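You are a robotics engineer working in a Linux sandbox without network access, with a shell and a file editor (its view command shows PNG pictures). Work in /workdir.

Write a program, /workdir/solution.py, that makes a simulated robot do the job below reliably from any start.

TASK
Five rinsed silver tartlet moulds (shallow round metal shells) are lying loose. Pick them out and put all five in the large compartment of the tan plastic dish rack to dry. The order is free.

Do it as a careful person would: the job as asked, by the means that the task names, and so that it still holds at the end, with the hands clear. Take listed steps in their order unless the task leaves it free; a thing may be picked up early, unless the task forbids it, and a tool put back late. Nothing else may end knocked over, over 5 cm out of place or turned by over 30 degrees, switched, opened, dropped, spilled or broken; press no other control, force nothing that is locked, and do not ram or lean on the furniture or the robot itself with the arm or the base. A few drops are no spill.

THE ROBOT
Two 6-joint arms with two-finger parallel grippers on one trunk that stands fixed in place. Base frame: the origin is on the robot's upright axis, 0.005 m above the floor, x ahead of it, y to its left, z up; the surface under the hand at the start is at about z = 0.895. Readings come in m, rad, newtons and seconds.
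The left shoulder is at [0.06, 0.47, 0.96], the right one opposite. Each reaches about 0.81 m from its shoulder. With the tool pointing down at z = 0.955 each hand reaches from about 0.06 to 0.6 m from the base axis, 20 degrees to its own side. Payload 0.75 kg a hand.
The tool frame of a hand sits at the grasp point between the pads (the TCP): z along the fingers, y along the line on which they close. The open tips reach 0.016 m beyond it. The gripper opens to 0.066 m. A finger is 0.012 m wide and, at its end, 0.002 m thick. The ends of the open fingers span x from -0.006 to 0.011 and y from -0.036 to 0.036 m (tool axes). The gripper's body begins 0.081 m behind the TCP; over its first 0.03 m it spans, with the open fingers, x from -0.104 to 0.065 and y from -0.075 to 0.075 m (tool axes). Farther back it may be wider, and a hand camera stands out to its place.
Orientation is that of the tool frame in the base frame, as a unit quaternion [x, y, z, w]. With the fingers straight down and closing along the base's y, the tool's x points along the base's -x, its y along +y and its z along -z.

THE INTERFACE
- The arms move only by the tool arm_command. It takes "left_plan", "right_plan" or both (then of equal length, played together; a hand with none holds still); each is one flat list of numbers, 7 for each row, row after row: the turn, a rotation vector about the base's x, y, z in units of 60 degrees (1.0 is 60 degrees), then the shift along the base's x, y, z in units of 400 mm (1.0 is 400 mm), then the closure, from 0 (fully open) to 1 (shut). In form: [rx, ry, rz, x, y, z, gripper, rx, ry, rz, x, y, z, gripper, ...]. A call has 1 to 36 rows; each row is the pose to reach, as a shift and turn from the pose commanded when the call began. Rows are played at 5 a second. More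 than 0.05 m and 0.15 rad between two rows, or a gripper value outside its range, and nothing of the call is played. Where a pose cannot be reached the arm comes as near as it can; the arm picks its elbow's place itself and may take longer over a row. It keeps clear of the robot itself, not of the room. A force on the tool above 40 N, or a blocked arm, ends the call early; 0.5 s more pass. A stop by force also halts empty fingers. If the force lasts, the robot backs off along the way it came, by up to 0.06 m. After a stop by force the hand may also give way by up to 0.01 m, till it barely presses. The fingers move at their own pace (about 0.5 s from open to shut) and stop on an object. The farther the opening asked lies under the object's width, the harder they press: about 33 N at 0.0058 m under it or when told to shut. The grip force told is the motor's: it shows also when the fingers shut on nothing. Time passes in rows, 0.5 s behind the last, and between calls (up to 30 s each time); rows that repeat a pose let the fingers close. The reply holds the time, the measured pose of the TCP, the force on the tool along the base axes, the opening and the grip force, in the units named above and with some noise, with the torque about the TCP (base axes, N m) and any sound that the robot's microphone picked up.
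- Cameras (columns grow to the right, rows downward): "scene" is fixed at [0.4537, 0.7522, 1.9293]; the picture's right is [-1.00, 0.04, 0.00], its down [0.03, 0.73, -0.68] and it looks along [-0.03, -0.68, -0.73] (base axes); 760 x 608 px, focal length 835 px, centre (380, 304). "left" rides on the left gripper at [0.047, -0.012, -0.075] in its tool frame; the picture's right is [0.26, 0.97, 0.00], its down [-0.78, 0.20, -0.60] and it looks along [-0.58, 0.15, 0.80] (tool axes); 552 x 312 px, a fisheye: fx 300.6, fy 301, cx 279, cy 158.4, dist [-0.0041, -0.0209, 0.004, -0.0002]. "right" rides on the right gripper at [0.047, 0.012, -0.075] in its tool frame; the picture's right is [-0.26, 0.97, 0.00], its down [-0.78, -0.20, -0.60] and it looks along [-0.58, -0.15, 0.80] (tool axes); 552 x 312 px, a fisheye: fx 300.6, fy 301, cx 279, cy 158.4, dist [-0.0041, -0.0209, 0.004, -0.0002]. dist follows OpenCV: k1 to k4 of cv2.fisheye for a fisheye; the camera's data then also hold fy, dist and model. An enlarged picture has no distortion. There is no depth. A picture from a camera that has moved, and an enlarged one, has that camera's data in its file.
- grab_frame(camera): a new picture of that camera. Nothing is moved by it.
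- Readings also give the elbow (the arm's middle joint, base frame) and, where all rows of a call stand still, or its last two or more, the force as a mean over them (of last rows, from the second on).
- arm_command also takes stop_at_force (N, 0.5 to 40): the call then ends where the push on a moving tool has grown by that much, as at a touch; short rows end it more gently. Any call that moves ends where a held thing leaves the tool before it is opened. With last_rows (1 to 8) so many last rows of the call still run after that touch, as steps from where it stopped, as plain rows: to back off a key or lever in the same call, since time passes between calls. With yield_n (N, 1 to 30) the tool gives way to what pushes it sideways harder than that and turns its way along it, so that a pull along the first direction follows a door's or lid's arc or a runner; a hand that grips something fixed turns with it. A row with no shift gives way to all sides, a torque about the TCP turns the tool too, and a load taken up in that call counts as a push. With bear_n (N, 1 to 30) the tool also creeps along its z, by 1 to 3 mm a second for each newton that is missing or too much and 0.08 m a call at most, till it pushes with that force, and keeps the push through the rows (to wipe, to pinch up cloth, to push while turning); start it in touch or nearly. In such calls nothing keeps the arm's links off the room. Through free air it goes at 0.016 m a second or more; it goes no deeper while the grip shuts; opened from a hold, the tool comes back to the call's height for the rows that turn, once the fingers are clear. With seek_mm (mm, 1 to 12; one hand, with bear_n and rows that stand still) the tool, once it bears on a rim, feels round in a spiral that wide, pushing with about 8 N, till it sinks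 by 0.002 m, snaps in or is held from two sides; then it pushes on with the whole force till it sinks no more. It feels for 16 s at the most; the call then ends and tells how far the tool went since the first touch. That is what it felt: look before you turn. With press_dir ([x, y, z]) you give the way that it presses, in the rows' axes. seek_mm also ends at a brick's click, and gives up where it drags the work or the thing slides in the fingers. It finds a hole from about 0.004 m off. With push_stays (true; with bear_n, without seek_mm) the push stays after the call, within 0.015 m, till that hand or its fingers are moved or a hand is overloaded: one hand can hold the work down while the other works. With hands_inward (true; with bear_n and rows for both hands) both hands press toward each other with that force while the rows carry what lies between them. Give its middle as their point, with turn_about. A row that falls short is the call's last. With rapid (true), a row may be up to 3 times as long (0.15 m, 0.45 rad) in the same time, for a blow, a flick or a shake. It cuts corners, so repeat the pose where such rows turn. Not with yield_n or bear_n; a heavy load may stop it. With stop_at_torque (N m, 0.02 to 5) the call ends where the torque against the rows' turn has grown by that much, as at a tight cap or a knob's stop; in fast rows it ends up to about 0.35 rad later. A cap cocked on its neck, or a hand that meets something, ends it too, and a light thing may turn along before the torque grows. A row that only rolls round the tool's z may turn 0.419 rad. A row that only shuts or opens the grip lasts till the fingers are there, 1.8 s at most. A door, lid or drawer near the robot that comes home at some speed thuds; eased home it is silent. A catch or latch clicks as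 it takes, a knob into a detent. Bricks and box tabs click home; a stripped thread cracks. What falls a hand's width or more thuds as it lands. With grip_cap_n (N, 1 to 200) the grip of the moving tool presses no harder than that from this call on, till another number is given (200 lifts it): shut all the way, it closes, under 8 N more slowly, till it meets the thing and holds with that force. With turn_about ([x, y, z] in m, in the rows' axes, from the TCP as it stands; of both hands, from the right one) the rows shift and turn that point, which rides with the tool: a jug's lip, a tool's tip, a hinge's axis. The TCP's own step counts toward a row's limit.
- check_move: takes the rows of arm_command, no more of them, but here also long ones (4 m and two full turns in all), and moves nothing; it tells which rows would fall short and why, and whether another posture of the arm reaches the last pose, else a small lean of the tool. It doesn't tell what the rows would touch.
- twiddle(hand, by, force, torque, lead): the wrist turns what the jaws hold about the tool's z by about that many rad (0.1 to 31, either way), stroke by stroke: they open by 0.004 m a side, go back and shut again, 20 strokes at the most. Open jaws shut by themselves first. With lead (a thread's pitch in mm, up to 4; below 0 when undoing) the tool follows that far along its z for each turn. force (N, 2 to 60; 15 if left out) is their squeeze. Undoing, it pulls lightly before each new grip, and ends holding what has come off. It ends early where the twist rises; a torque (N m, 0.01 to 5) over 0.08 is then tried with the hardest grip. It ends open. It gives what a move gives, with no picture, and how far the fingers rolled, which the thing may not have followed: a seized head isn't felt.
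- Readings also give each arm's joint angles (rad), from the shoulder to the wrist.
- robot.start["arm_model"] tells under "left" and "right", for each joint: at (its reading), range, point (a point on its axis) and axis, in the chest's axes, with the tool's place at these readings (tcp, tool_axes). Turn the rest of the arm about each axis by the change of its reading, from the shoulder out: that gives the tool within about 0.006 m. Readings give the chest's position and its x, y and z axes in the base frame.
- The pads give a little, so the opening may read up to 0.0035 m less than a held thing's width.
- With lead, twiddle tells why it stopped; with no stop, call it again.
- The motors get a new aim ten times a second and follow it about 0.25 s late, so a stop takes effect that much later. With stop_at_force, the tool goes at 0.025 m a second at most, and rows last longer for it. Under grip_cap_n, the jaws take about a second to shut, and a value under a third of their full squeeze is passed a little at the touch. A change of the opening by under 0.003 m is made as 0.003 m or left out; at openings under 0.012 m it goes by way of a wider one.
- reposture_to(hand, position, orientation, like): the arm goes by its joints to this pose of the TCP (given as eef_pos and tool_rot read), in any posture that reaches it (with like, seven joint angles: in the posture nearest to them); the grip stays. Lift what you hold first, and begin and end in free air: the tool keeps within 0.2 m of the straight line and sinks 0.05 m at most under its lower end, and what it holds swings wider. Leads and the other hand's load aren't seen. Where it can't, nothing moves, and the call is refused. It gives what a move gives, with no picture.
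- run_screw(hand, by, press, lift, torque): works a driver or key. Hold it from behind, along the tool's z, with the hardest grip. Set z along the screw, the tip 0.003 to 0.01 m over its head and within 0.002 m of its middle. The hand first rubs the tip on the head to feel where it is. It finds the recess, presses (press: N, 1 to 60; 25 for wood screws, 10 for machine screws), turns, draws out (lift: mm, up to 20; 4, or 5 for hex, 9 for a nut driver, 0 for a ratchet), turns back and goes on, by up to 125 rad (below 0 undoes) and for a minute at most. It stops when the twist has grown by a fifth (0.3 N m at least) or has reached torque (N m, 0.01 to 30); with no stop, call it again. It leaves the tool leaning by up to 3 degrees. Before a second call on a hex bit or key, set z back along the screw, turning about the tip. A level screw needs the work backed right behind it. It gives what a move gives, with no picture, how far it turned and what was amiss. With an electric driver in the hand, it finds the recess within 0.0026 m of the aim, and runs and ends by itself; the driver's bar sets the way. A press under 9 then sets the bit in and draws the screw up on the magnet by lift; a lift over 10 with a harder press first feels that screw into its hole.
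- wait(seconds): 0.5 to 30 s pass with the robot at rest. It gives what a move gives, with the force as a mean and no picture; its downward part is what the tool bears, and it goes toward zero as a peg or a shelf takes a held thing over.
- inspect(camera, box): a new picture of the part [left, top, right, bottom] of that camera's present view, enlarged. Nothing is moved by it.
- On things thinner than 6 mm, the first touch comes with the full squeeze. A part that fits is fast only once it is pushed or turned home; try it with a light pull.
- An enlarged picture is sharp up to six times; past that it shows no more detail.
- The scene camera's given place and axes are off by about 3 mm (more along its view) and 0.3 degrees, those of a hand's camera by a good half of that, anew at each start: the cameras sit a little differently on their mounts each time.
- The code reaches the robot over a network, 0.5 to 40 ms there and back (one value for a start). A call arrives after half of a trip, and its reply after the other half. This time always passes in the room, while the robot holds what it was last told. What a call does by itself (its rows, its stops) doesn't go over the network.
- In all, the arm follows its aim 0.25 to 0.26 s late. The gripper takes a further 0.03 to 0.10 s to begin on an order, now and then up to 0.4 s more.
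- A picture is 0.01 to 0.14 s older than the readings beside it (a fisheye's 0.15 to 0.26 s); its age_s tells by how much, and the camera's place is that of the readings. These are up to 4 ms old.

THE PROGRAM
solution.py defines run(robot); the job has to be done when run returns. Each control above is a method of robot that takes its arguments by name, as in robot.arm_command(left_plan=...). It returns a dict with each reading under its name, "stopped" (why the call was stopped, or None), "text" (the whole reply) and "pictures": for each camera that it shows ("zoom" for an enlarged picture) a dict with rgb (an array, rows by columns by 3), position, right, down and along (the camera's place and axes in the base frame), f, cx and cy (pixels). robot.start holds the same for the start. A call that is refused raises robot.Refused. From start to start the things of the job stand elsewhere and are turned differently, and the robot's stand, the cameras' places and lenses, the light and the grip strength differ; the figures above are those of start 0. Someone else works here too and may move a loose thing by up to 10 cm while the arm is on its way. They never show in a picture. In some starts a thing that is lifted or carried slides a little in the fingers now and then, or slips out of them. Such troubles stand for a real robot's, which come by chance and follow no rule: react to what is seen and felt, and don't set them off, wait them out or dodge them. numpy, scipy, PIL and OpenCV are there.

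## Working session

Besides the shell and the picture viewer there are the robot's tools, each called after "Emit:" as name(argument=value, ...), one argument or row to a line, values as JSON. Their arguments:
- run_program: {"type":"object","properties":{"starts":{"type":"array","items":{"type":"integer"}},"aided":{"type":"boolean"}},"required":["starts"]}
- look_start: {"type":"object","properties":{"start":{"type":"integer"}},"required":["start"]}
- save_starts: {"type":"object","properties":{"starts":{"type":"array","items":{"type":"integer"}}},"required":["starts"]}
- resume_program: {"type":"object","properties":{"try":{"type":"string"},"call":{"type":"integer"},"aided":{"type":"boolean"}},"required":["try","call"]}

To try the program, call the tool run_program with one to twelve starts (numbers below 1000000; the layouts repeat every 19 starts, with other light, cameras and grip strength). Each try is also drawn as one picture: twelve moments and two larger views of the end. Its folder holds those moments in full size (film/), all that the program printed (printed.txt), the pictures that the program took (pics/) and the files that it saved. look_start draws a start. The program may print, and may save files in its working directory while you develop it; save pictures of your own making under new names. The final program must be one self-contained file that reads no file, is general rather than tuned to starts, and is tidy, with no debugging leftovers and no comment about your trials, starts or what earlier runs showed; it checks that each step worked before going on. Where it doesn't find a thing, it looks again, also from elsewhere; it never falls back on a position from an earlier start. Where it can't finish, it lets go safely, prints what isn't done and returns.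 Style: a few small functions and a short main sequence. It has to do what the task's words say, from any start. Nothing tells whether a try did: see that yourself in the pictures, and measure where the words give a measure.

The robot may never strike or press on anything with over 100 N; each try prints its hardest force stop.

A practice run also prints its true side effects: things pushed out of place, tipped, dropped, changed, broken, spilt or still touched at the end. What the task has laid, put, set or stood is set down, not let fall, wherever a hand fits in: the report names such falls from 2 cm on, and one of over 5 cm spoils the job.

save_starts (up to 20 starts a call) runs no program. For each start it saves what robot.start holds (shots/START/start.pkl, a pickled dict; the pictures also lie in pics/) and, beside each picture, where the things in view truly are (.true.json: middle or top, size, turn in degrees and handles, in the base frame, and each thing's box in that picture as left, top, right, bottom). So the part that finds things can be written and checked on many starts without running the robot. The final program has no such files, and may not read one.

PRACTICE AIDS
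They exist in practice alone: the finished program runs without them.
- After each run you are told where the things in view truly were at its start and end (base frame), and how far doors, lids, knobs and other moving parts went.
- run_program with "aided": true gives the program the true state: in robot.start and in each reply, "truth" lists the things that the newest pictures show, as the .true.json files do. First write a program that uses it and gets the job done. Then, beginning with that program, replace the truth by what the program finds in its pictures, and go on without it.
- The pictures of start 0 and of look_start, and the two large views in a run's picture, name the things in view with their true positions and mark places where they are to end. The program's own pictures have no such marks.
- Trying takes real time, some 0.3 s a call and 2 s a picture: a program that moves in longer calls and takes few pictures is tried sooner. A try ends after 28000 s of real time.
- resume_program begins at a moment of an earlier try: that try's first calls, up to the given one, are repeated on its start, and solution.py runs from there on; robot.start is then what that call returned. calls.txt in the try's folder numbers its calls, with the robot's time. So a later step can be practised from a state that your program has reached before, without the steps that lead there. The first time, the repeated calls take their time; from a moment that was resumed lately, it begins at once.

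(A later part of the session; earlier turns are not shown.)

Emit:
run_program(
  starts=[172,173,174,175,176,177,178,179,180,197],
)

```text
start 172: the program ran to its end; ended at 509 s after 233 calls; force stops 0; side effects: none; picture: runs/027_start172/film.png
truly, at the start (base frame, m): tartlet mould middle [0.33, 0.123, 0.907], turned -91.0 degrees; dish rack top [0.468, -0.095, 0.899], turned -89.0 degrees; tartlet mould middle [0.371, 0.205, 0.907], turned -89.0 degrees; tartlet mould middle [0.424, 0.112, 0.907], turned -88.0 degrees; tartlet mould middle [0.475, 0.205, 0.907], turned -89.0 degrees; tartlet mould middle [0.624, 0.217, 0.907], turned -158.0 degrees; microwave door middle [0.516, -0.478, 1.035], turned to 0.0 degrees (shut 0.0, open 100.0); microwave power dial middle [0.494, -0.703, 1.09], turned to 180.0 degrees (shut 0.0, open 180.0); chopping board middle [0.639, -0.526, 1.174], turned -87.0 degrees; cheese board middle [0.639, -0.526, 1.189], turned -92.0 degrees; microwave timer dial middle [0.494, -0.703, 0.991], turned to 0.0 degrees (shut 0.0, open 300.0); tap spout middle [0.664, 0.413, 0.984], turned to 0.0 degrees (shut -20.0, open 75.0); microwave turntable middle [0.666, -0.482, 0.94], turned to 0.0 degrees (shut 0.0, open 90.0)
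truly, at the end (base frame, m): tartlet mould middle [0.52, -0.063, 0.947], turned -122.0 degrees; dish rack top [0.466, -0.095, 0.899], turned -89.0 degrees; tartlet mould middle [0.386, -0.194, 0.947], turned 73.0 degrees; tartlet mould middle [0.53, -0.197, 0.947], turned 114.0 degrees; tartlet mould middle [0.384, -0.056, 0.947], turned -109.0 degrees; tartlet mould middle [0.46, -0.137, 0.947], turned 99.0 degrees; dish rack middle [0.506, -0.094, 0.934], turned -89.0 degrees
truly, parts that move: microwave door turns from 0 (shut) to 100 (open) degrees: 0 at the start, 0 to 0 on the way, 0 at the end; microwave power dial turns from 0 (shut) to 180 (open) degrees: 180 at the start, 180 to 180 on the way, 180 at the end; microwave timer dial turns from 0 (shut) to 300 (open) degrees: 0 at the start, 0 to 0 on the way, 0 at the end; tap spout turns from -20 (shut) to 75 (open) degrees: 0 at the start, 0 to 0 on the way, 0 at the end; microwave turntable turns from 0 (shut) to 90 (open) degrees: 0 at the start, 0 to 0 on the way, 0 at the end; tap lever turns from 0 (shut) to 28 (open) degrees: -0 at the start, -0 to -0 on the way, -0 at the end

start 173: the program ran to its end; ended at 511 s after 232 calls; force stops 0; side effects: none; picture: runs/027_start173/film.png
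truly, at the start (base frame, m): tartlet mould middle [0.383, 0.12, 0.911], turned -89.0 degrees; dish rack top [0.518, -0.126, 0.903], turned -80.0 degrees; tartlet mould middle [0.419, 0.205, 0.911], turned -86.0 degrees; tartlet mould middle [0.477, 0.114, 0.911], turned -85.0 degrees; tartlet mould middle [0.524, 0.21, 0.911], turned -86.0 degrees; tartlet mould middle [0.581, 0.124, 0.911], turned -86.0 degrees; microwave door middle [0.598, -0.47, 1.039], turned to 0.0 degrees (shut 0.0, open 100.0); microwave power dial middle [0.588, -0.696, 1.094], turned to 180.0 degrees (shut 0.0, open 180.0); microwave timer dial middle [0.588, -0.696, 0.995], turned to 0.0 degrees (shut 0.0, open 300.0); chopping board middle [0.724, -0.512, 1.178], turned -84.0 degrees; cheese board middle [0.724, -0.512, 1.193], turned -89.0 degrees
truly, at the end (base frame, m): tartlet mould middle [0.566, -0.073, 0.951], turned -120.0 degrees; dish rack top [0.516, -0.125, 0.903], turned -80.0 degrees; tartlet mould middle [0.453, -0.222, 0.951], turned 105.0 degrees; tartlet mould middle [0.427, -0.096, 0.951], turned -104.0 degrees; tartlet mould middle [0.587, -0.199, 0.951], turned 123.0 degrees; tartlet mould middle [0.509, -0.145, 0.951], turned 160.0 degrees; dishwasher start button middle [0.336, -0.226, 0.718], slid to -0.0 (shut 0.0, open 0.003)
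truly, parts that move: microwave door turns from 0 (shut) to 100 (open) degrees: 0 at the start, 0 to 0 on the way, 0 at the end; microwave power dial turns from 0 (shut) to 180 (open) degrees: 180 at the start, 180 to 180 on the way, 180 at the end; microwave timer dial turns from 0 (shut) to 300 (open) degrees: 0 at the start, 0 to 0 on the way, 0 at the end; dishwasher start button slides from 0 (shut) to 3 (open) mm: -0 at the start, -0 to -0 on the way, -0 at the end; quick wash button slides from 0 (shut) to 3 (open) mm: -0 at the start, -0 to -0 on the way, -0 at the end; dishwasher power button slides from 0 (shut) to 3 (open) mm: -0 at the start, -0 to -0 on the way, -0 at the end; tap spout turns from -20 (shut) to 75 (open) degrees: 0 at the start, 0 to 0 on the way, 0 at the end; tap lever turns from 0 (shut) to 28 (open) degrees: -0 at the start, -0 to -0 on the way, -0 at the end

start 174: the program ran to its end; ended at 522 s after 234 calls; force stops 0; side effects: none; picture: runs/027_start174/film.png
truly, at the start (base frame, m): tartlet mould middle [0.383, 0.166, 0.92], turned -86.0 degrees; dish rack top [0.539, -0.039, 0.912], turned -84.0 degrees; tartlet mould middle [0.416, 0.251, 0.92], turned -84.0 degrees; tartlet mould middle [0.477, 0.163, 0.92], turned -83.0 degrees; tartlet mould middle [0.636, 0.302, 0.92], turned -75.0 degrees; tartlet mould middle [0.58, 0.177, 0.92], turned -84.0 degrees; microwave door middle [0.62, -0.416, 1.048], turned to 0.0 degrees (shut 0.0, open 100.0); microwave power dial middle [0.618, -0.643, 1.103], turned to 180.0 degrees (shut 0.0, open 180.0); microwave timer dial middle [0.618, -0.643, 1.004], turned to 0.0 degrees (shut 0.0, open 300.0); chopping board middle [0.747, -0.454, 1.187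], turned -82.0 degrees; cheese board middle [0.747, -0.454, 1.202], turned -87.0 degrees
truly, at the end (base frame, m): tartlet mould middle [0.472, -0.024, 0.96], turned -108.0 degrees; dish rack top [0.54, -0.043, 0.912], turned -83.0 degrees; tartlet mould middle [0.618, -0.137, 0.96], turned 164.0 degrees; tartlet mould middle [0.596, 0.001, 0.96], turned -139.0 degrees; tartlet mould middle [0.488, -0.153, 0.96], turned 119.0 degrees; tartlet mould middle [0.546, -0.08, 0.96], turned -177.0 degrees
truly, parts that move: microwave door turns from 0 (shut) to 100 (open) degrees: 0 at the start, 0 to 0 on the way, 0 at the end; microwave power dial turns from 0 (shut) to 180 (open) degrees: 180 at the start, 180 to 180 on the way, 180 at the end; microwave timer dial turns from 0 (shut) to 300 (open) degrees: 0 at the start, 0 to 0 on the way, 0 at the end; dishwasher power button slides from 0 (shut) to 3 (open) mm: -0 at the start, -0 to -0 on the way, -0 at the end; dishwasher start button slides from 0 (shut) to 3 (open) mm: -0 at the start, -0 to -0 on the way, -0 at the end; quick wash button slides from 0 (shut) to 3 (open) mm: -0 at the start, -0 to -0 on the way, -0 at the end; tap spout turns from -20 (shut) to 75 (open) degrees: 0 at the start, 0 to 0 on the way, 0 at the end; tap lever turns from 0 (shut) to 28 (open) degrees: -0 at the start, -0 to -0 on the way, -0 at the end

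start 175: the program ran to its end; ended at 530 s after 231 calls; force stops 0; side effects: none; picture: runs/027_start175/film.png
truly, at the start (base frame, m): tartlet mould middle [0.336, 0.189, 0.907], turned -95.0 degrees; dish rack top [0.447, -0.08, 0.9], turned -92.0 degrees; tartlet mould middle [0.381, 0.269, 0.907], turned -92.0 degrees; tartlet mould middle [0.428, 0.172, 0.907], turned -91.0 degrees; tartlet mould middle [0.485, 0.262, 0.907], turned -92.0 degrees; tartlet mould middle [0.606, 0.156, 0.907], turned -9.0 degrees; microwave door middle [0.485, -0.422, 1.036], turned to 0.0 degrees (shut 0.0, open 100.0); microwave power dial middle [0.449, -0.646, 1.091], turned to 180.0 degrees (shut 0.0, open 180.0); microwave timer dial middle [0.449, -0.646, 0.992], turned to 0.0 degrees (shut 0.0, open 300.0); chopping board middle [0.605, -0.477, 1.175], turned -90.0 degrees; cheese board middle [0.605, -0.477, 1.189], turned -95.0 degrees; microwave turntable middle [0.635, -0.436, 0.941], turned to 0.0 degrees (shut 0.0, open 90.0); cutlery kitchen drawer middle [0.452, -0.612, 0.765], slid to 0.0 (shut 0.0, open 0.384)
truly, at the end (base frame, m): tartlet mould middle [0.515, -0.041, 0.947], turned -147.0 degrees; dish rack top [0.451, -0.081, 0.9], turned -92.0 degrees; tartlet mould middle [0.377, -0.17, 0.947], turned 63.0 degrees; tartlet mould middle [0.513, -0.185, 0.947], turned 111.0 degrees; tartlet mould middle [0.372, -0.041, 0.947], turned -161.0 degrees; tartlet mould middle [0.458, -0.113, 0.947], turned -117.0 degrees; tap spout middle [0.686, 0.458, 0.985], turned to 0.0 degrees (shut -20.0, open 75.0); microwave door middle [0.485, -0.422, 1.036], turned to 0.0 degrees (shut 0.0, open 100.0); dish rack middle [0.491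, -0.083, 0.935], turned -92.0 degrees; hot wash button middle [0.254, -0.055, 0.715], slid to -0.0 (shut 0.0, open 0.003)
truly, parts that move: microwave door turns from 0 (shut) to 100 (open) degrees: 0 at the start, 0 to 0 on the way, 0 at the end; microwave power dial turns from 0 (shut) to 180 (open) degrees: 180 at the start, 180 to 180 on the way, 180 at the end; microwave timer dial turns from 0 (shut) to 300 (open) degrees: 0 at the start, 0 to 0 on the way, 0 at the end; microwave turntable turns from 0 (shut) to 90 (open) degrees: 0 at the start, 0 to 0 on the way, 0 at the end; cutlery kitchen drawer slides from 0 (shut) to 384 (open) mm: 0 at the start, 0 to 0 on the way, 0 at the end; tap spout turns from -20 (shut) to 75 (open) degrees: 0 at the start, 0 to 0 on the way, 0 at the end; hot wash button slides from 0 (shut) to 3 (open) mm: -0 at the start, -0 to -0 on the way, -0 at the end; dishwasher power button slides from 0 (shut) to 3 (open) mm: -0 at the start, -0 to -0 on the way, -0 at the end

start 176: the program ran to its end; ended at 546 s after 251 calls; force stops 0; side effects: none; picture: runs/027_start176/film.png
truly, at the start (base frame, m): tartlet mould middle [0.361, 0.106, 0.908], turned -97.0 degrees; dish rack top [0.478, -0.124, 0.9], turned -94.0 degrees; tartlet mould middle [0.408, 0.184, 0.908], turned -94.0 degrees; tartlet mould middle [0.453, 0.086, 0.908], turned -93.0 degrees; tartlet mould middle [0.595, 0.19, 0.908], turned -94.0 degrees; tartlet mould middle [0.557, 0.081, 0.908], turned -94.0 degrees; microwave door middle [0.491, -0.509, 1.036], turned to 0.0 degrees (shut 0.0, open 100.0); microwave power dial middle [0.449, -0.732, 1.091], turned to 180.0 degrees (shut 0.0, open 180.0); chopping board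 middle [0.61, -0.568, 1.175], turned -92.0 degrees; cheese board middle [0.61, -0.568, 1.19], turned -97.0 degrees; microwave timer dial middle [0.449, -0.732, 0.992], turned to 0.0 degrees (shut 0.0, open 300.0); microwave turntable middle [0.641, -0.528, 0.941], turned to 0.0 degrees (shut 0.0, open 90.0)
truly, at the end (base frame, m): tartlet mould middle [0.537, -0.081, 0.948], turned -156.0 degrees; dish rack top [0.478, -0.124, 0.9], turned -94.0 degrees; tartlet mould middle [0.391, -0.211, 0.948], turned 65.0 degrees; tartlet mould middle [0.533, -0.217, 0.948], turned 122.0 degrees; tartlet mould middle [0.4, -0.075, 0.948], turned -78.0 degrees; tartlet mould middle [0.472, -0.144, 0.948], turned -157.0 degrees; dish rack middle [0.518, -0.127, 0.935], turned -94.0 degrees
truly, parts that move: microwave door turns from 0 (shut) to 100 (open) degrees: 0 at the start, 0 to 0 on the way, 0 at the end; microwave power dial turns from 0 (shut) to 180 (open) degrees: 180 at the start, 180 to 180 on the way, 180 at the end; microwave timer dial turns from 0 (shut) to 300 (open) degrees: 0 at the start, 0 to 0 on the way, 0 at the end; microwave turntable turns from 0 (shut) to 90 (open) degrees: 0 at the start, 0 to 0 on the way, 0 at the end; eco button slides from 0 (shut) to 3 (open) mm: -0 at the start, -0 to -0 on the way, -0 at the end; tap spout turns from -20 (shut) to 75 (open) degrees: 0 at the start, 0 to 0 on the way, 0 at the end; tap lever turns from 0 (shut) to 28 (open) degrees: -0 at the start, -0 to -0 on the way, -0 at the end

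start 177: the program ran to its end; ended at 552 s after 254 calls; force stops 0; side effects: none; picture: runs/027_start177/film.png
truly, at the start (base frame, m): tartlet mould middle [0.447, 0.143, 0.923], turned -98.0 degrees; dish rack top [0.558, -0.09, 0.915], turned -96.0 degrees; tartlet mould middle [0.498, 0.22, 0.923], turned -96.0 degrees; tartlet mould middle [0.539, 0.121, 0.923], turned -95.0 degrees; tartlet mould middle [0.602, 0.208, 0.923], turned -96.0 degrees; tartlet mould middle [0.735, 0.145, 0.923], turned -70.0 degrees; microwave door middle [0.559, -0.475, 1.051], turned to 0.0 degrees (shut 0.0, open 100.0); microwave power dial middle [0.51, -0.696, 1.106], turned to 180.0 degrees (shut 0.0, open 180.0); microwave timer dial middle [0.51, -0.696, 1.007], turned to 0.0 degrees (shut 0.0, open 300.0); chopping board middle [0.675, -0.538, 1.19], turned -94.0 degrees; cheese board middle [0.675, -0.538, 1.205], turned -99.0 degrees
truly, at the end (base frame, m): tartlet mould middle [0.482, -0.047, 0.963], turned -121.0 degrees; dish rack top [0.555, -0.094, 0.915], turned -95.0 degrees; tartlet mould middle [0.604, -0.194, 0.963], turned 135.0 degrees; tartlet mould middle [0.619, -0.059, 0.963], turned -158.0 degrees; tartlet mould middle [0.479, -0.188, 0.963], turned 83.0 degrees; tartlet mould middle [0.547, -0.121, 0.963], turned -178.0 degrees
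truly, parts that move: microwave door turns from 0 (shut) to 100 (open) degrees: 0 at the start, 0 to 0 on the way, 0 at the end; microwave power dial turns from 0 (shut) to 180 (open) degrees: 180 at the start, 180 to 180 on the way, 180 at the end; microwave timer dial turns from 0 (shut) to 300 (open) degrees: 0 at the start, 0 to 0 on the way, 0 at the end; dishwasher start button slides from 0 (shut) to 3 (open) mm: -0 at the start, -0 to -0 on the way, -0 at the end; quick wash button slides from 0 (shut) to 3 (open) mm: -0 at the start, -0 to -0 on the way, -0 at the end; dishwasher power button slides from 0 (shut) to 3 (open) mm: -0 at the start, -0 to -0 on the way, -0 at the end; tap spout turns from -20 (shut) to 75 (open) degrees: 0 at the start, 0 to 0 on the way, 0 at the end; tap lever turns from 0 (shut) to 28 (open) degrees: -0 at the start, -0 to -0 on the way, -0 at the end

start 178: the program ran to its end; ended at 451 s after 192 calls; force stops 0; side effects: none; picture: runs/027_start178/film.png
truly, at the start (base frame, m): tartlet mould middle [0.403, -0.326, 0.915], turned -98.0 degrees; dish rack top [0.513, -0.559, 0.907], turned -96.0 degrees; tartlet mould middle [0.453, -0.249, 0.915], turned -96.0 degrees; tartlet mould middle [0.494, -0.348, 0.915], turned -95.0 degrees; tartlet mould middle [0.573, -0.231, 0.915], turned -12.0 degrees; tartlet mould middle [0.698, -0.292, 0.915], turned -15.0 degrees; washing-up liquid cap middle [0.673, 0.357, 1.083], turned -106.0 degrees; coffee maker switch middle [0.623, 0.5, 0.916], turned to -10.0 degrees (shut -10.0, open 10.0); coffee filter middle [0.707, 0.538, 1.146], turned -100.0 degrees; coffee jug middle [0.686, 0.542, 1.0], turned 170.0 degrees; washing-up liquid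 bottle middle [0.673, 0.357, 0.986], turned -106.0 degrees; dish rack middle [0.553, -0.563, 0.942], turned -96.0 degrees
truly, at the end (base frame, m): tartlet mould middle [0.433, -0.654, 0.955], turned 150.0 degrees; dish rack top [0.513, -0.56, 0.907], turned -95.0 degrees; tartlet mould middle [0.569, -0.533, 0.955], turned -133.0 degrees; tartlet mould middle [0.437, -0.534, 0.955], turned 160.0 degrees; tartlet mould middle [0.565, -0.666, 0.955], turned -90.0 degrees; tartlet mould middle [0.513, -0.61, 0.967], turned -116.0 degrees
truly, parts that move: coffee maker switch turns from -10 (shut) to 10 (open) degrees: -10 at the start, -10 to -10 on the way, -10 at the end; dishwasher power button slides from 0 (shut) to 3 (open) mm: -0 at the start, -0 to -0 on the way, -0 at the end; eco button slides from 0 (shut) to 3 (open) mm: -0 at the start, -0 to -0 on the way, -0 at the end; microwave door turns from 0 (shut) to 100 (open) degrees: 0 at the start, 0 to 0 on the way, 0 at the end; tap spout turns from -20 (shut) to 75 (open) degrees: 0 at the start, 0 to 0 on the way, 0 at the end; tap lever turns from 0 (shut) to 28 (open) degrees: -0 at the start, -0 to -0 on the way, -0 at the end; microwave turntable turns from 0 (shut) to 90 (open) degrees: 0 at the start, 0 to 0 on the way, 0 at the end
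Not done: 1 of the 5 moulds have not been seen in the large compartment.

start 179: the program ran to its end; ended at 498 s after 224 calls; force stops 0; side effects: none; picture: runs/027_start179/film.png
truly, at the start (base frame, m): tartlet mould middle [0.338, 0.096, 0.92], turned -91.0 degrees; dish rack top [0.476, -0.121, 0.912], turned -88.0 degrees; tartlet mould middle [0.378, 0.179, 0.92], turned -88.0 degrees; tartlet mould middle [0.431, 0.085, 0.92], turned -88.0 degrees; tartlet mould middle [0.502, 0.208, 0.92], turned -4.0 degrees; tartlet mould middle [0.625, 0.17, 0.92], turned 99.0 degrees; microwave door middle [0.525, -0.504, 1.048], turned to 0.0 degrees (shut 0.0, open 100.0); microwave power dial middle [0.504, -0.729, 1.103], turned to 180.0 degrees (shut 0.0, open 180.0); chopping board middle [0.649, -0.551, 1.187], turned -86.0 degrees; cheese board middle [0.649, -0.551, 1.202], turned -91.0 degrees; microwave timer dial middle [0.504, -0.729, 1.004], turned to 0.0 degrees (shut 0.0, open 300.0); microwave turntable middle [0.676, -0.508, 0.953], turned to 0.0 degrees (shut 0.0, open 90.0)
truly, at the end (base frame, m): tartlet mould middle [0.401, -0.221, 0.96], turned 146.0 degrees; dish rack top [0.476, -0.121, 0.912], turned -88.0 degrees; tartlet mould middle [0.532, -0.083, 0.96], turned -127.0 degrees; tartlet mould middle [0.537, -0.212, 0.96], turned 128.0 degrees; tartlet mould middle [0.394, -0.091, 0.96], turned -60.0 degrees; tartlet mould middle [0.464, -0.149, 0.96], turned -12.0 degrees; dishwasher start button middle [0.275, -0.247, 0.727], slid to -0.0 (shut 0.0, open 0.003); dish rack middle [0.516, -0.12, 0.947], turned -88.0 degrees
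truly, parts that move: microwave door turns from 0 (shut) to 100 (open) degrees: 0 at the start, 0 to 0 on the way, 0 at the end; microwave power dial turns from 0 (shut) to 180 (open) degrees: 180 at the start, 180 to 180 on the way, 180 at the end; microwave timer dial turns from 0 (shut) to 300 (open) degrees: 0 at the start, 0 to 0 on the way, 0 at the end; microwave turntable turns from 0 (shut) to 90 (open) degrees: 0 at the start, 0 to 0 on the way, 0 at the end; tap spout turns from -20 (shut) to 75 (open) degrees: 0 at the start, 0 to 0 on the way, 0 at the end; tap lever turns from 0 (shut) to 28 (open) degrees: -0 at the start, -0 to -0 on the way, -0 at the end; dishwasher start button slides from 0 (shut) to 3 (open) mm: -0 at the start, -0 to -0 on the way, -0 at the end
the left hand does not find the mould

start 180: the program ran to its end; ended at 494 s after 224 calls; force stops 0; side effects: none; picture: runs/027_start180/film.png
truly, at the start (base frame, m): tartlet mould middle [0.367, 0.167, 0.912], turned -88.0 degrees; dish rack top [0.517, -0.043, 0.904], turned -85.0 degrees; tartlet mould middle [0.403, 0.251, 0.912], turned -85.0 degrees; tartlet mould middle [0.461, 0.161, 0.912], turned -85.0 degrees; tartlet mould middle [0.508, 0.257, 0.912], turned -85.0 degrees; tartlet mould middle [0.648, 0.229, 0.912], turned 149.0 degrees; microwave door middle [0.587, -0.422, 1.041], turned to 0.0 degrees (shut 0.0, open 100.0); microwave power dial middle [0.578, -0.648, 1.095], turned to 180.0 degrees (shut 0.0, open 180.0); microwave timer dial middle [0.578, -0.648, 0.996], turned to 0.0 degrees (shut 0.0, open 300.0); chopping board middle [0.712, -0.463, 1.179], turned -83.0 degrees; cheese board middle [0.712, -0.463, 1.194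], turned -88.0 degrees
truly, at the end (base frame, m): tartlet mould middle [0.561, 0.005, 0.952], turned -143.0 degrees; dish rack top [0.505, -0.043, 0.904], turned -86.0 degrees; tartlet mould middle [0.431, -0.148, 0.952], turned -143.0 degrees; tartlet mould middle [0.422, -0.007, 0.952], turned -117.0 degrees; tartlet mould middle [0.565, -0.131, 0.952], turned 145.0 degrees; tartlet mould middle [0.489, -0.067, 0.952], turned 25.0 degrees
truly, parts that move: microwave door turns from 0 (shut) to 100 (open) degrees: 0 at the start, 0 to 0 on the way, 0 at the end; microwave power dial turns from 0 (shut) to 180 (open) degrees: 180 at the start, 180 to 180 on the way, 180 at the end; microwave timer dial turns from 0 (shut) to 300 (open) degrees: 0 at the start, 0 to 0 on the way, 0 at the end; dishwasher power button slides from 0 (shut) to 3 (open) mm: -0 at the start, -0 to -0 on the way, -0 at the end; dishwasher start button slides from 0 (shut) to 3 (open) mm: -0 at the start, -0 to -0 on the way, -0 at the end; quick wash button slides from 0 (shut) to 3 (open) mm: -0 at the start, -0 to -0 on the way, -0 at the end; tap spout turns from -20 (shut) to 75 (open) degrees: 0 at the start, 0 to 0 on the way, 0 at the end; tap lever turns from 0 (shut) to 28 (open) degrees: -0 at the start, -0 to -0 on the way, -0 at the end
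the left hand does not find the mould

start 197: the program ran to its end; ended at 413 s after 178 calls; force stops 0; side effects: none; picture: runs/027_start197/film.png
truly, at the start (base frame, m): tartlet mould middle [0.338, -0.47, 0.911], turned -98.0 degrees; dish rack top [0.449, -0.703, 0.903], turned -96.0 degrees; tartlet mould middle [0.389, -0.394, 0.911], turned -96.0 degrees; tartlet mould middle [0.43, -0.493, 0.911], turned -95.0 degrees; tartlet mould middle [0.509, -0.376, 0.911], turned -12.0 degrees; tartlet mould middle [0.633, -0.436, 0.911], turned -15.0 degrees; coffee filter middle [0.642, 0.394, 1.142], turned -100.0 degrees; coffee jug middle [0.622, 0.397, 0.995], turned 170.0 degrees; dish rack middle [0.488, -0.707, 0.938], turned -96.0 degrees; scouring pad middle [0.612, -0.624, 0.96], turned -96.0 degrees; coffee maker switch middle [0.559, 0.355, 0.911], turned to -10.0 degrees (shut -10.0, open 10.0); coffee maker lid middle [0.695, 0.385, 1.209], turned to -0.0 degrees (shut 0.0, open 100.0); washing-up liquid cap middle [0.608, 0.212, 1.078], turned -106.0 degrees; hob plus key middle [0.426, 0.737, 0.868], slid to -0.0 (shut 0.0, open 0.002); steel beaker middle [0.604, -0.739, 0.955], turned -96.0 degrees; washing-up liquid bottle middle [0.608, 0.212, 0.982], turned -106.0 degrees
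truly, at the end (base frame, m): tartlet mould middle [0.366, -0.792, 0.951], turned -159.0 degrees; tartlet mould middle [0.438, -0.738, 0.951], turned 156.0 degrees; tartlet mould middle [0.497, -0.807, 0.951], turned -20.0 degrees; tartlet mould middle [0.508, -0.677, 0.951], turned 5.0 degrees; tartlet mould middle [0.379, -0.658, 0.951], turned -159.0 degrees
truly, parts that move: coffee maker switch turns from -10 (shut) to 10 (open) degrees: -10 at the start, -10 to -10 on the way, -10 at the end; coffee maker lid turns from 0 (shut) to 100 (open) degrees: -0 at the start, -0 to -0 on the way, -0 at the end; hob plus key slides from 0 (shut) to 2 (open) mm: -0 at the start, -0 to -0 on the way, -0 at the end; dishwasher power button slides from 0 (shut) to 3 (open) mm: -0 at the start, -0 to -0 on the way, -0 at the end; eco button slides from 0 (shut) to 3 (open) mm: -0 at the start, -0 to -0 on the way, -0 at the end; microwave door turns from 0 (shut) to 100 (open) degrees: 0 at the start, 0 to 0 on the way, 0 at the end; tap spout turns from -20 (shut) to 75 (open) degrees: 0 at the start, 0 to 0 on the way, 0 at the end; tap lever turns from 0 (shut) to 28 (open) degrees: -0 at the start, -0 to -0 on the way, -0 at the end
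the right hand shut on nothing
```

View /workdir/runs/026_start165/film.png

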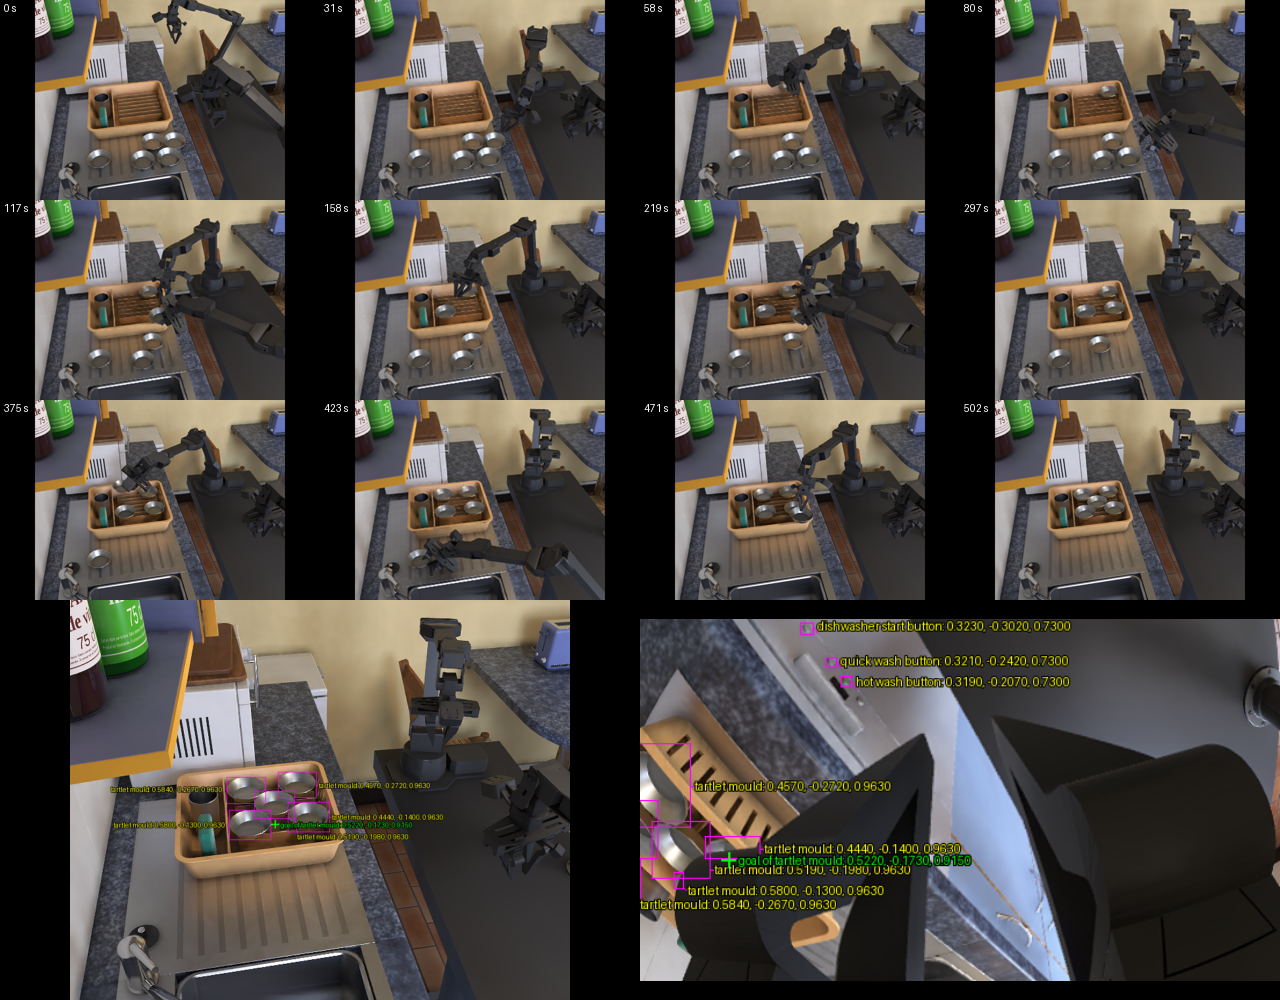

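View /workdir/runs/027_start178/film.png

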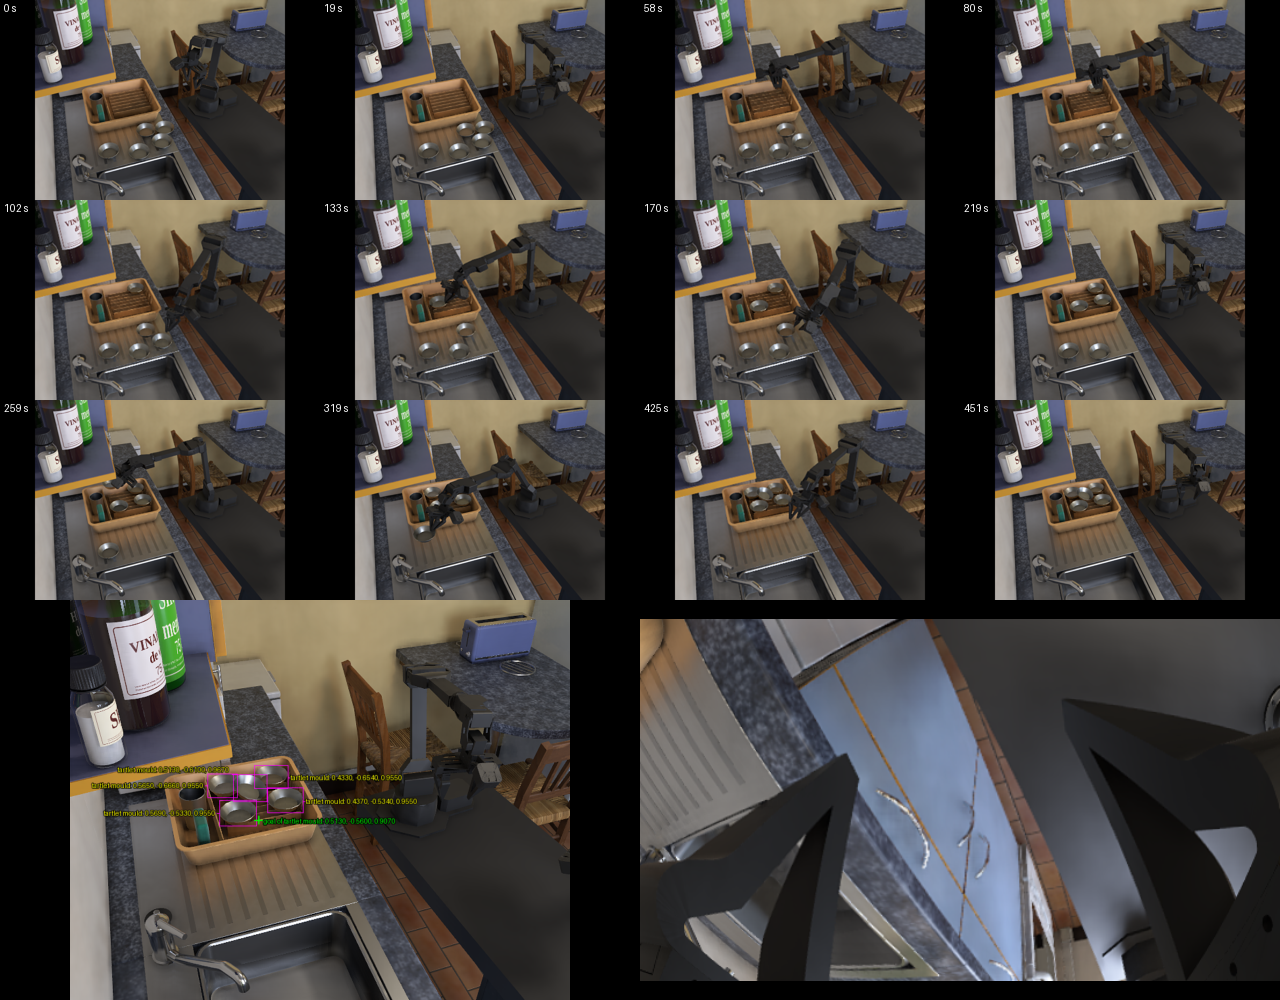

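```bash
cd /workdir && cmp core.py solution.py && echo same && grep -n "open(\|truth\|LAST\|pickle" solution.py; awk 'length>120' solution.py | wc -l; for d in runs/026_* runs/027_*; do [ -s $d/printed.txt ] && echo "$d: $(cat $d/printed.txt)"; done; ls runs/027_start178/pics/*.png | tail -16
```

```text
same
0
runs/026_start165: the left hand shut on nothing
runs/027_start178: Not done: 1 of the 5 moulds have not been seen in the large compartment.
runs/027_start179: the left hand does not find the mould
runs/027_start180: the left hand does not find the mould
runs/027_start197: the right hand shut on nothing
runs/027_start178/pics/166_scene.png
runs/027_start178/pics/170_scene.png
runs/027_start178/pics/172_right.png
runs/027_start178/pics/179_right.png
runs/027_start178/pics/184_scene.png
runs/027_start178/pics/187_right.png
runs/027_start178/pics/190_right.png
runs/027_start178/pics/194_right.png
runs/027_start178/pics/197_right.png
runs/027_start178/pics/200_right.png
runs/027_start178/pics/204_right.png
runs/027_start178/pics/207_right.png
runs/027_start178/pics/210_right.png
runs/027_start178/pics/214_right.png
runs/027_start178/pics/217_right.png
runs/027_start178/pics/220_right.png
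```

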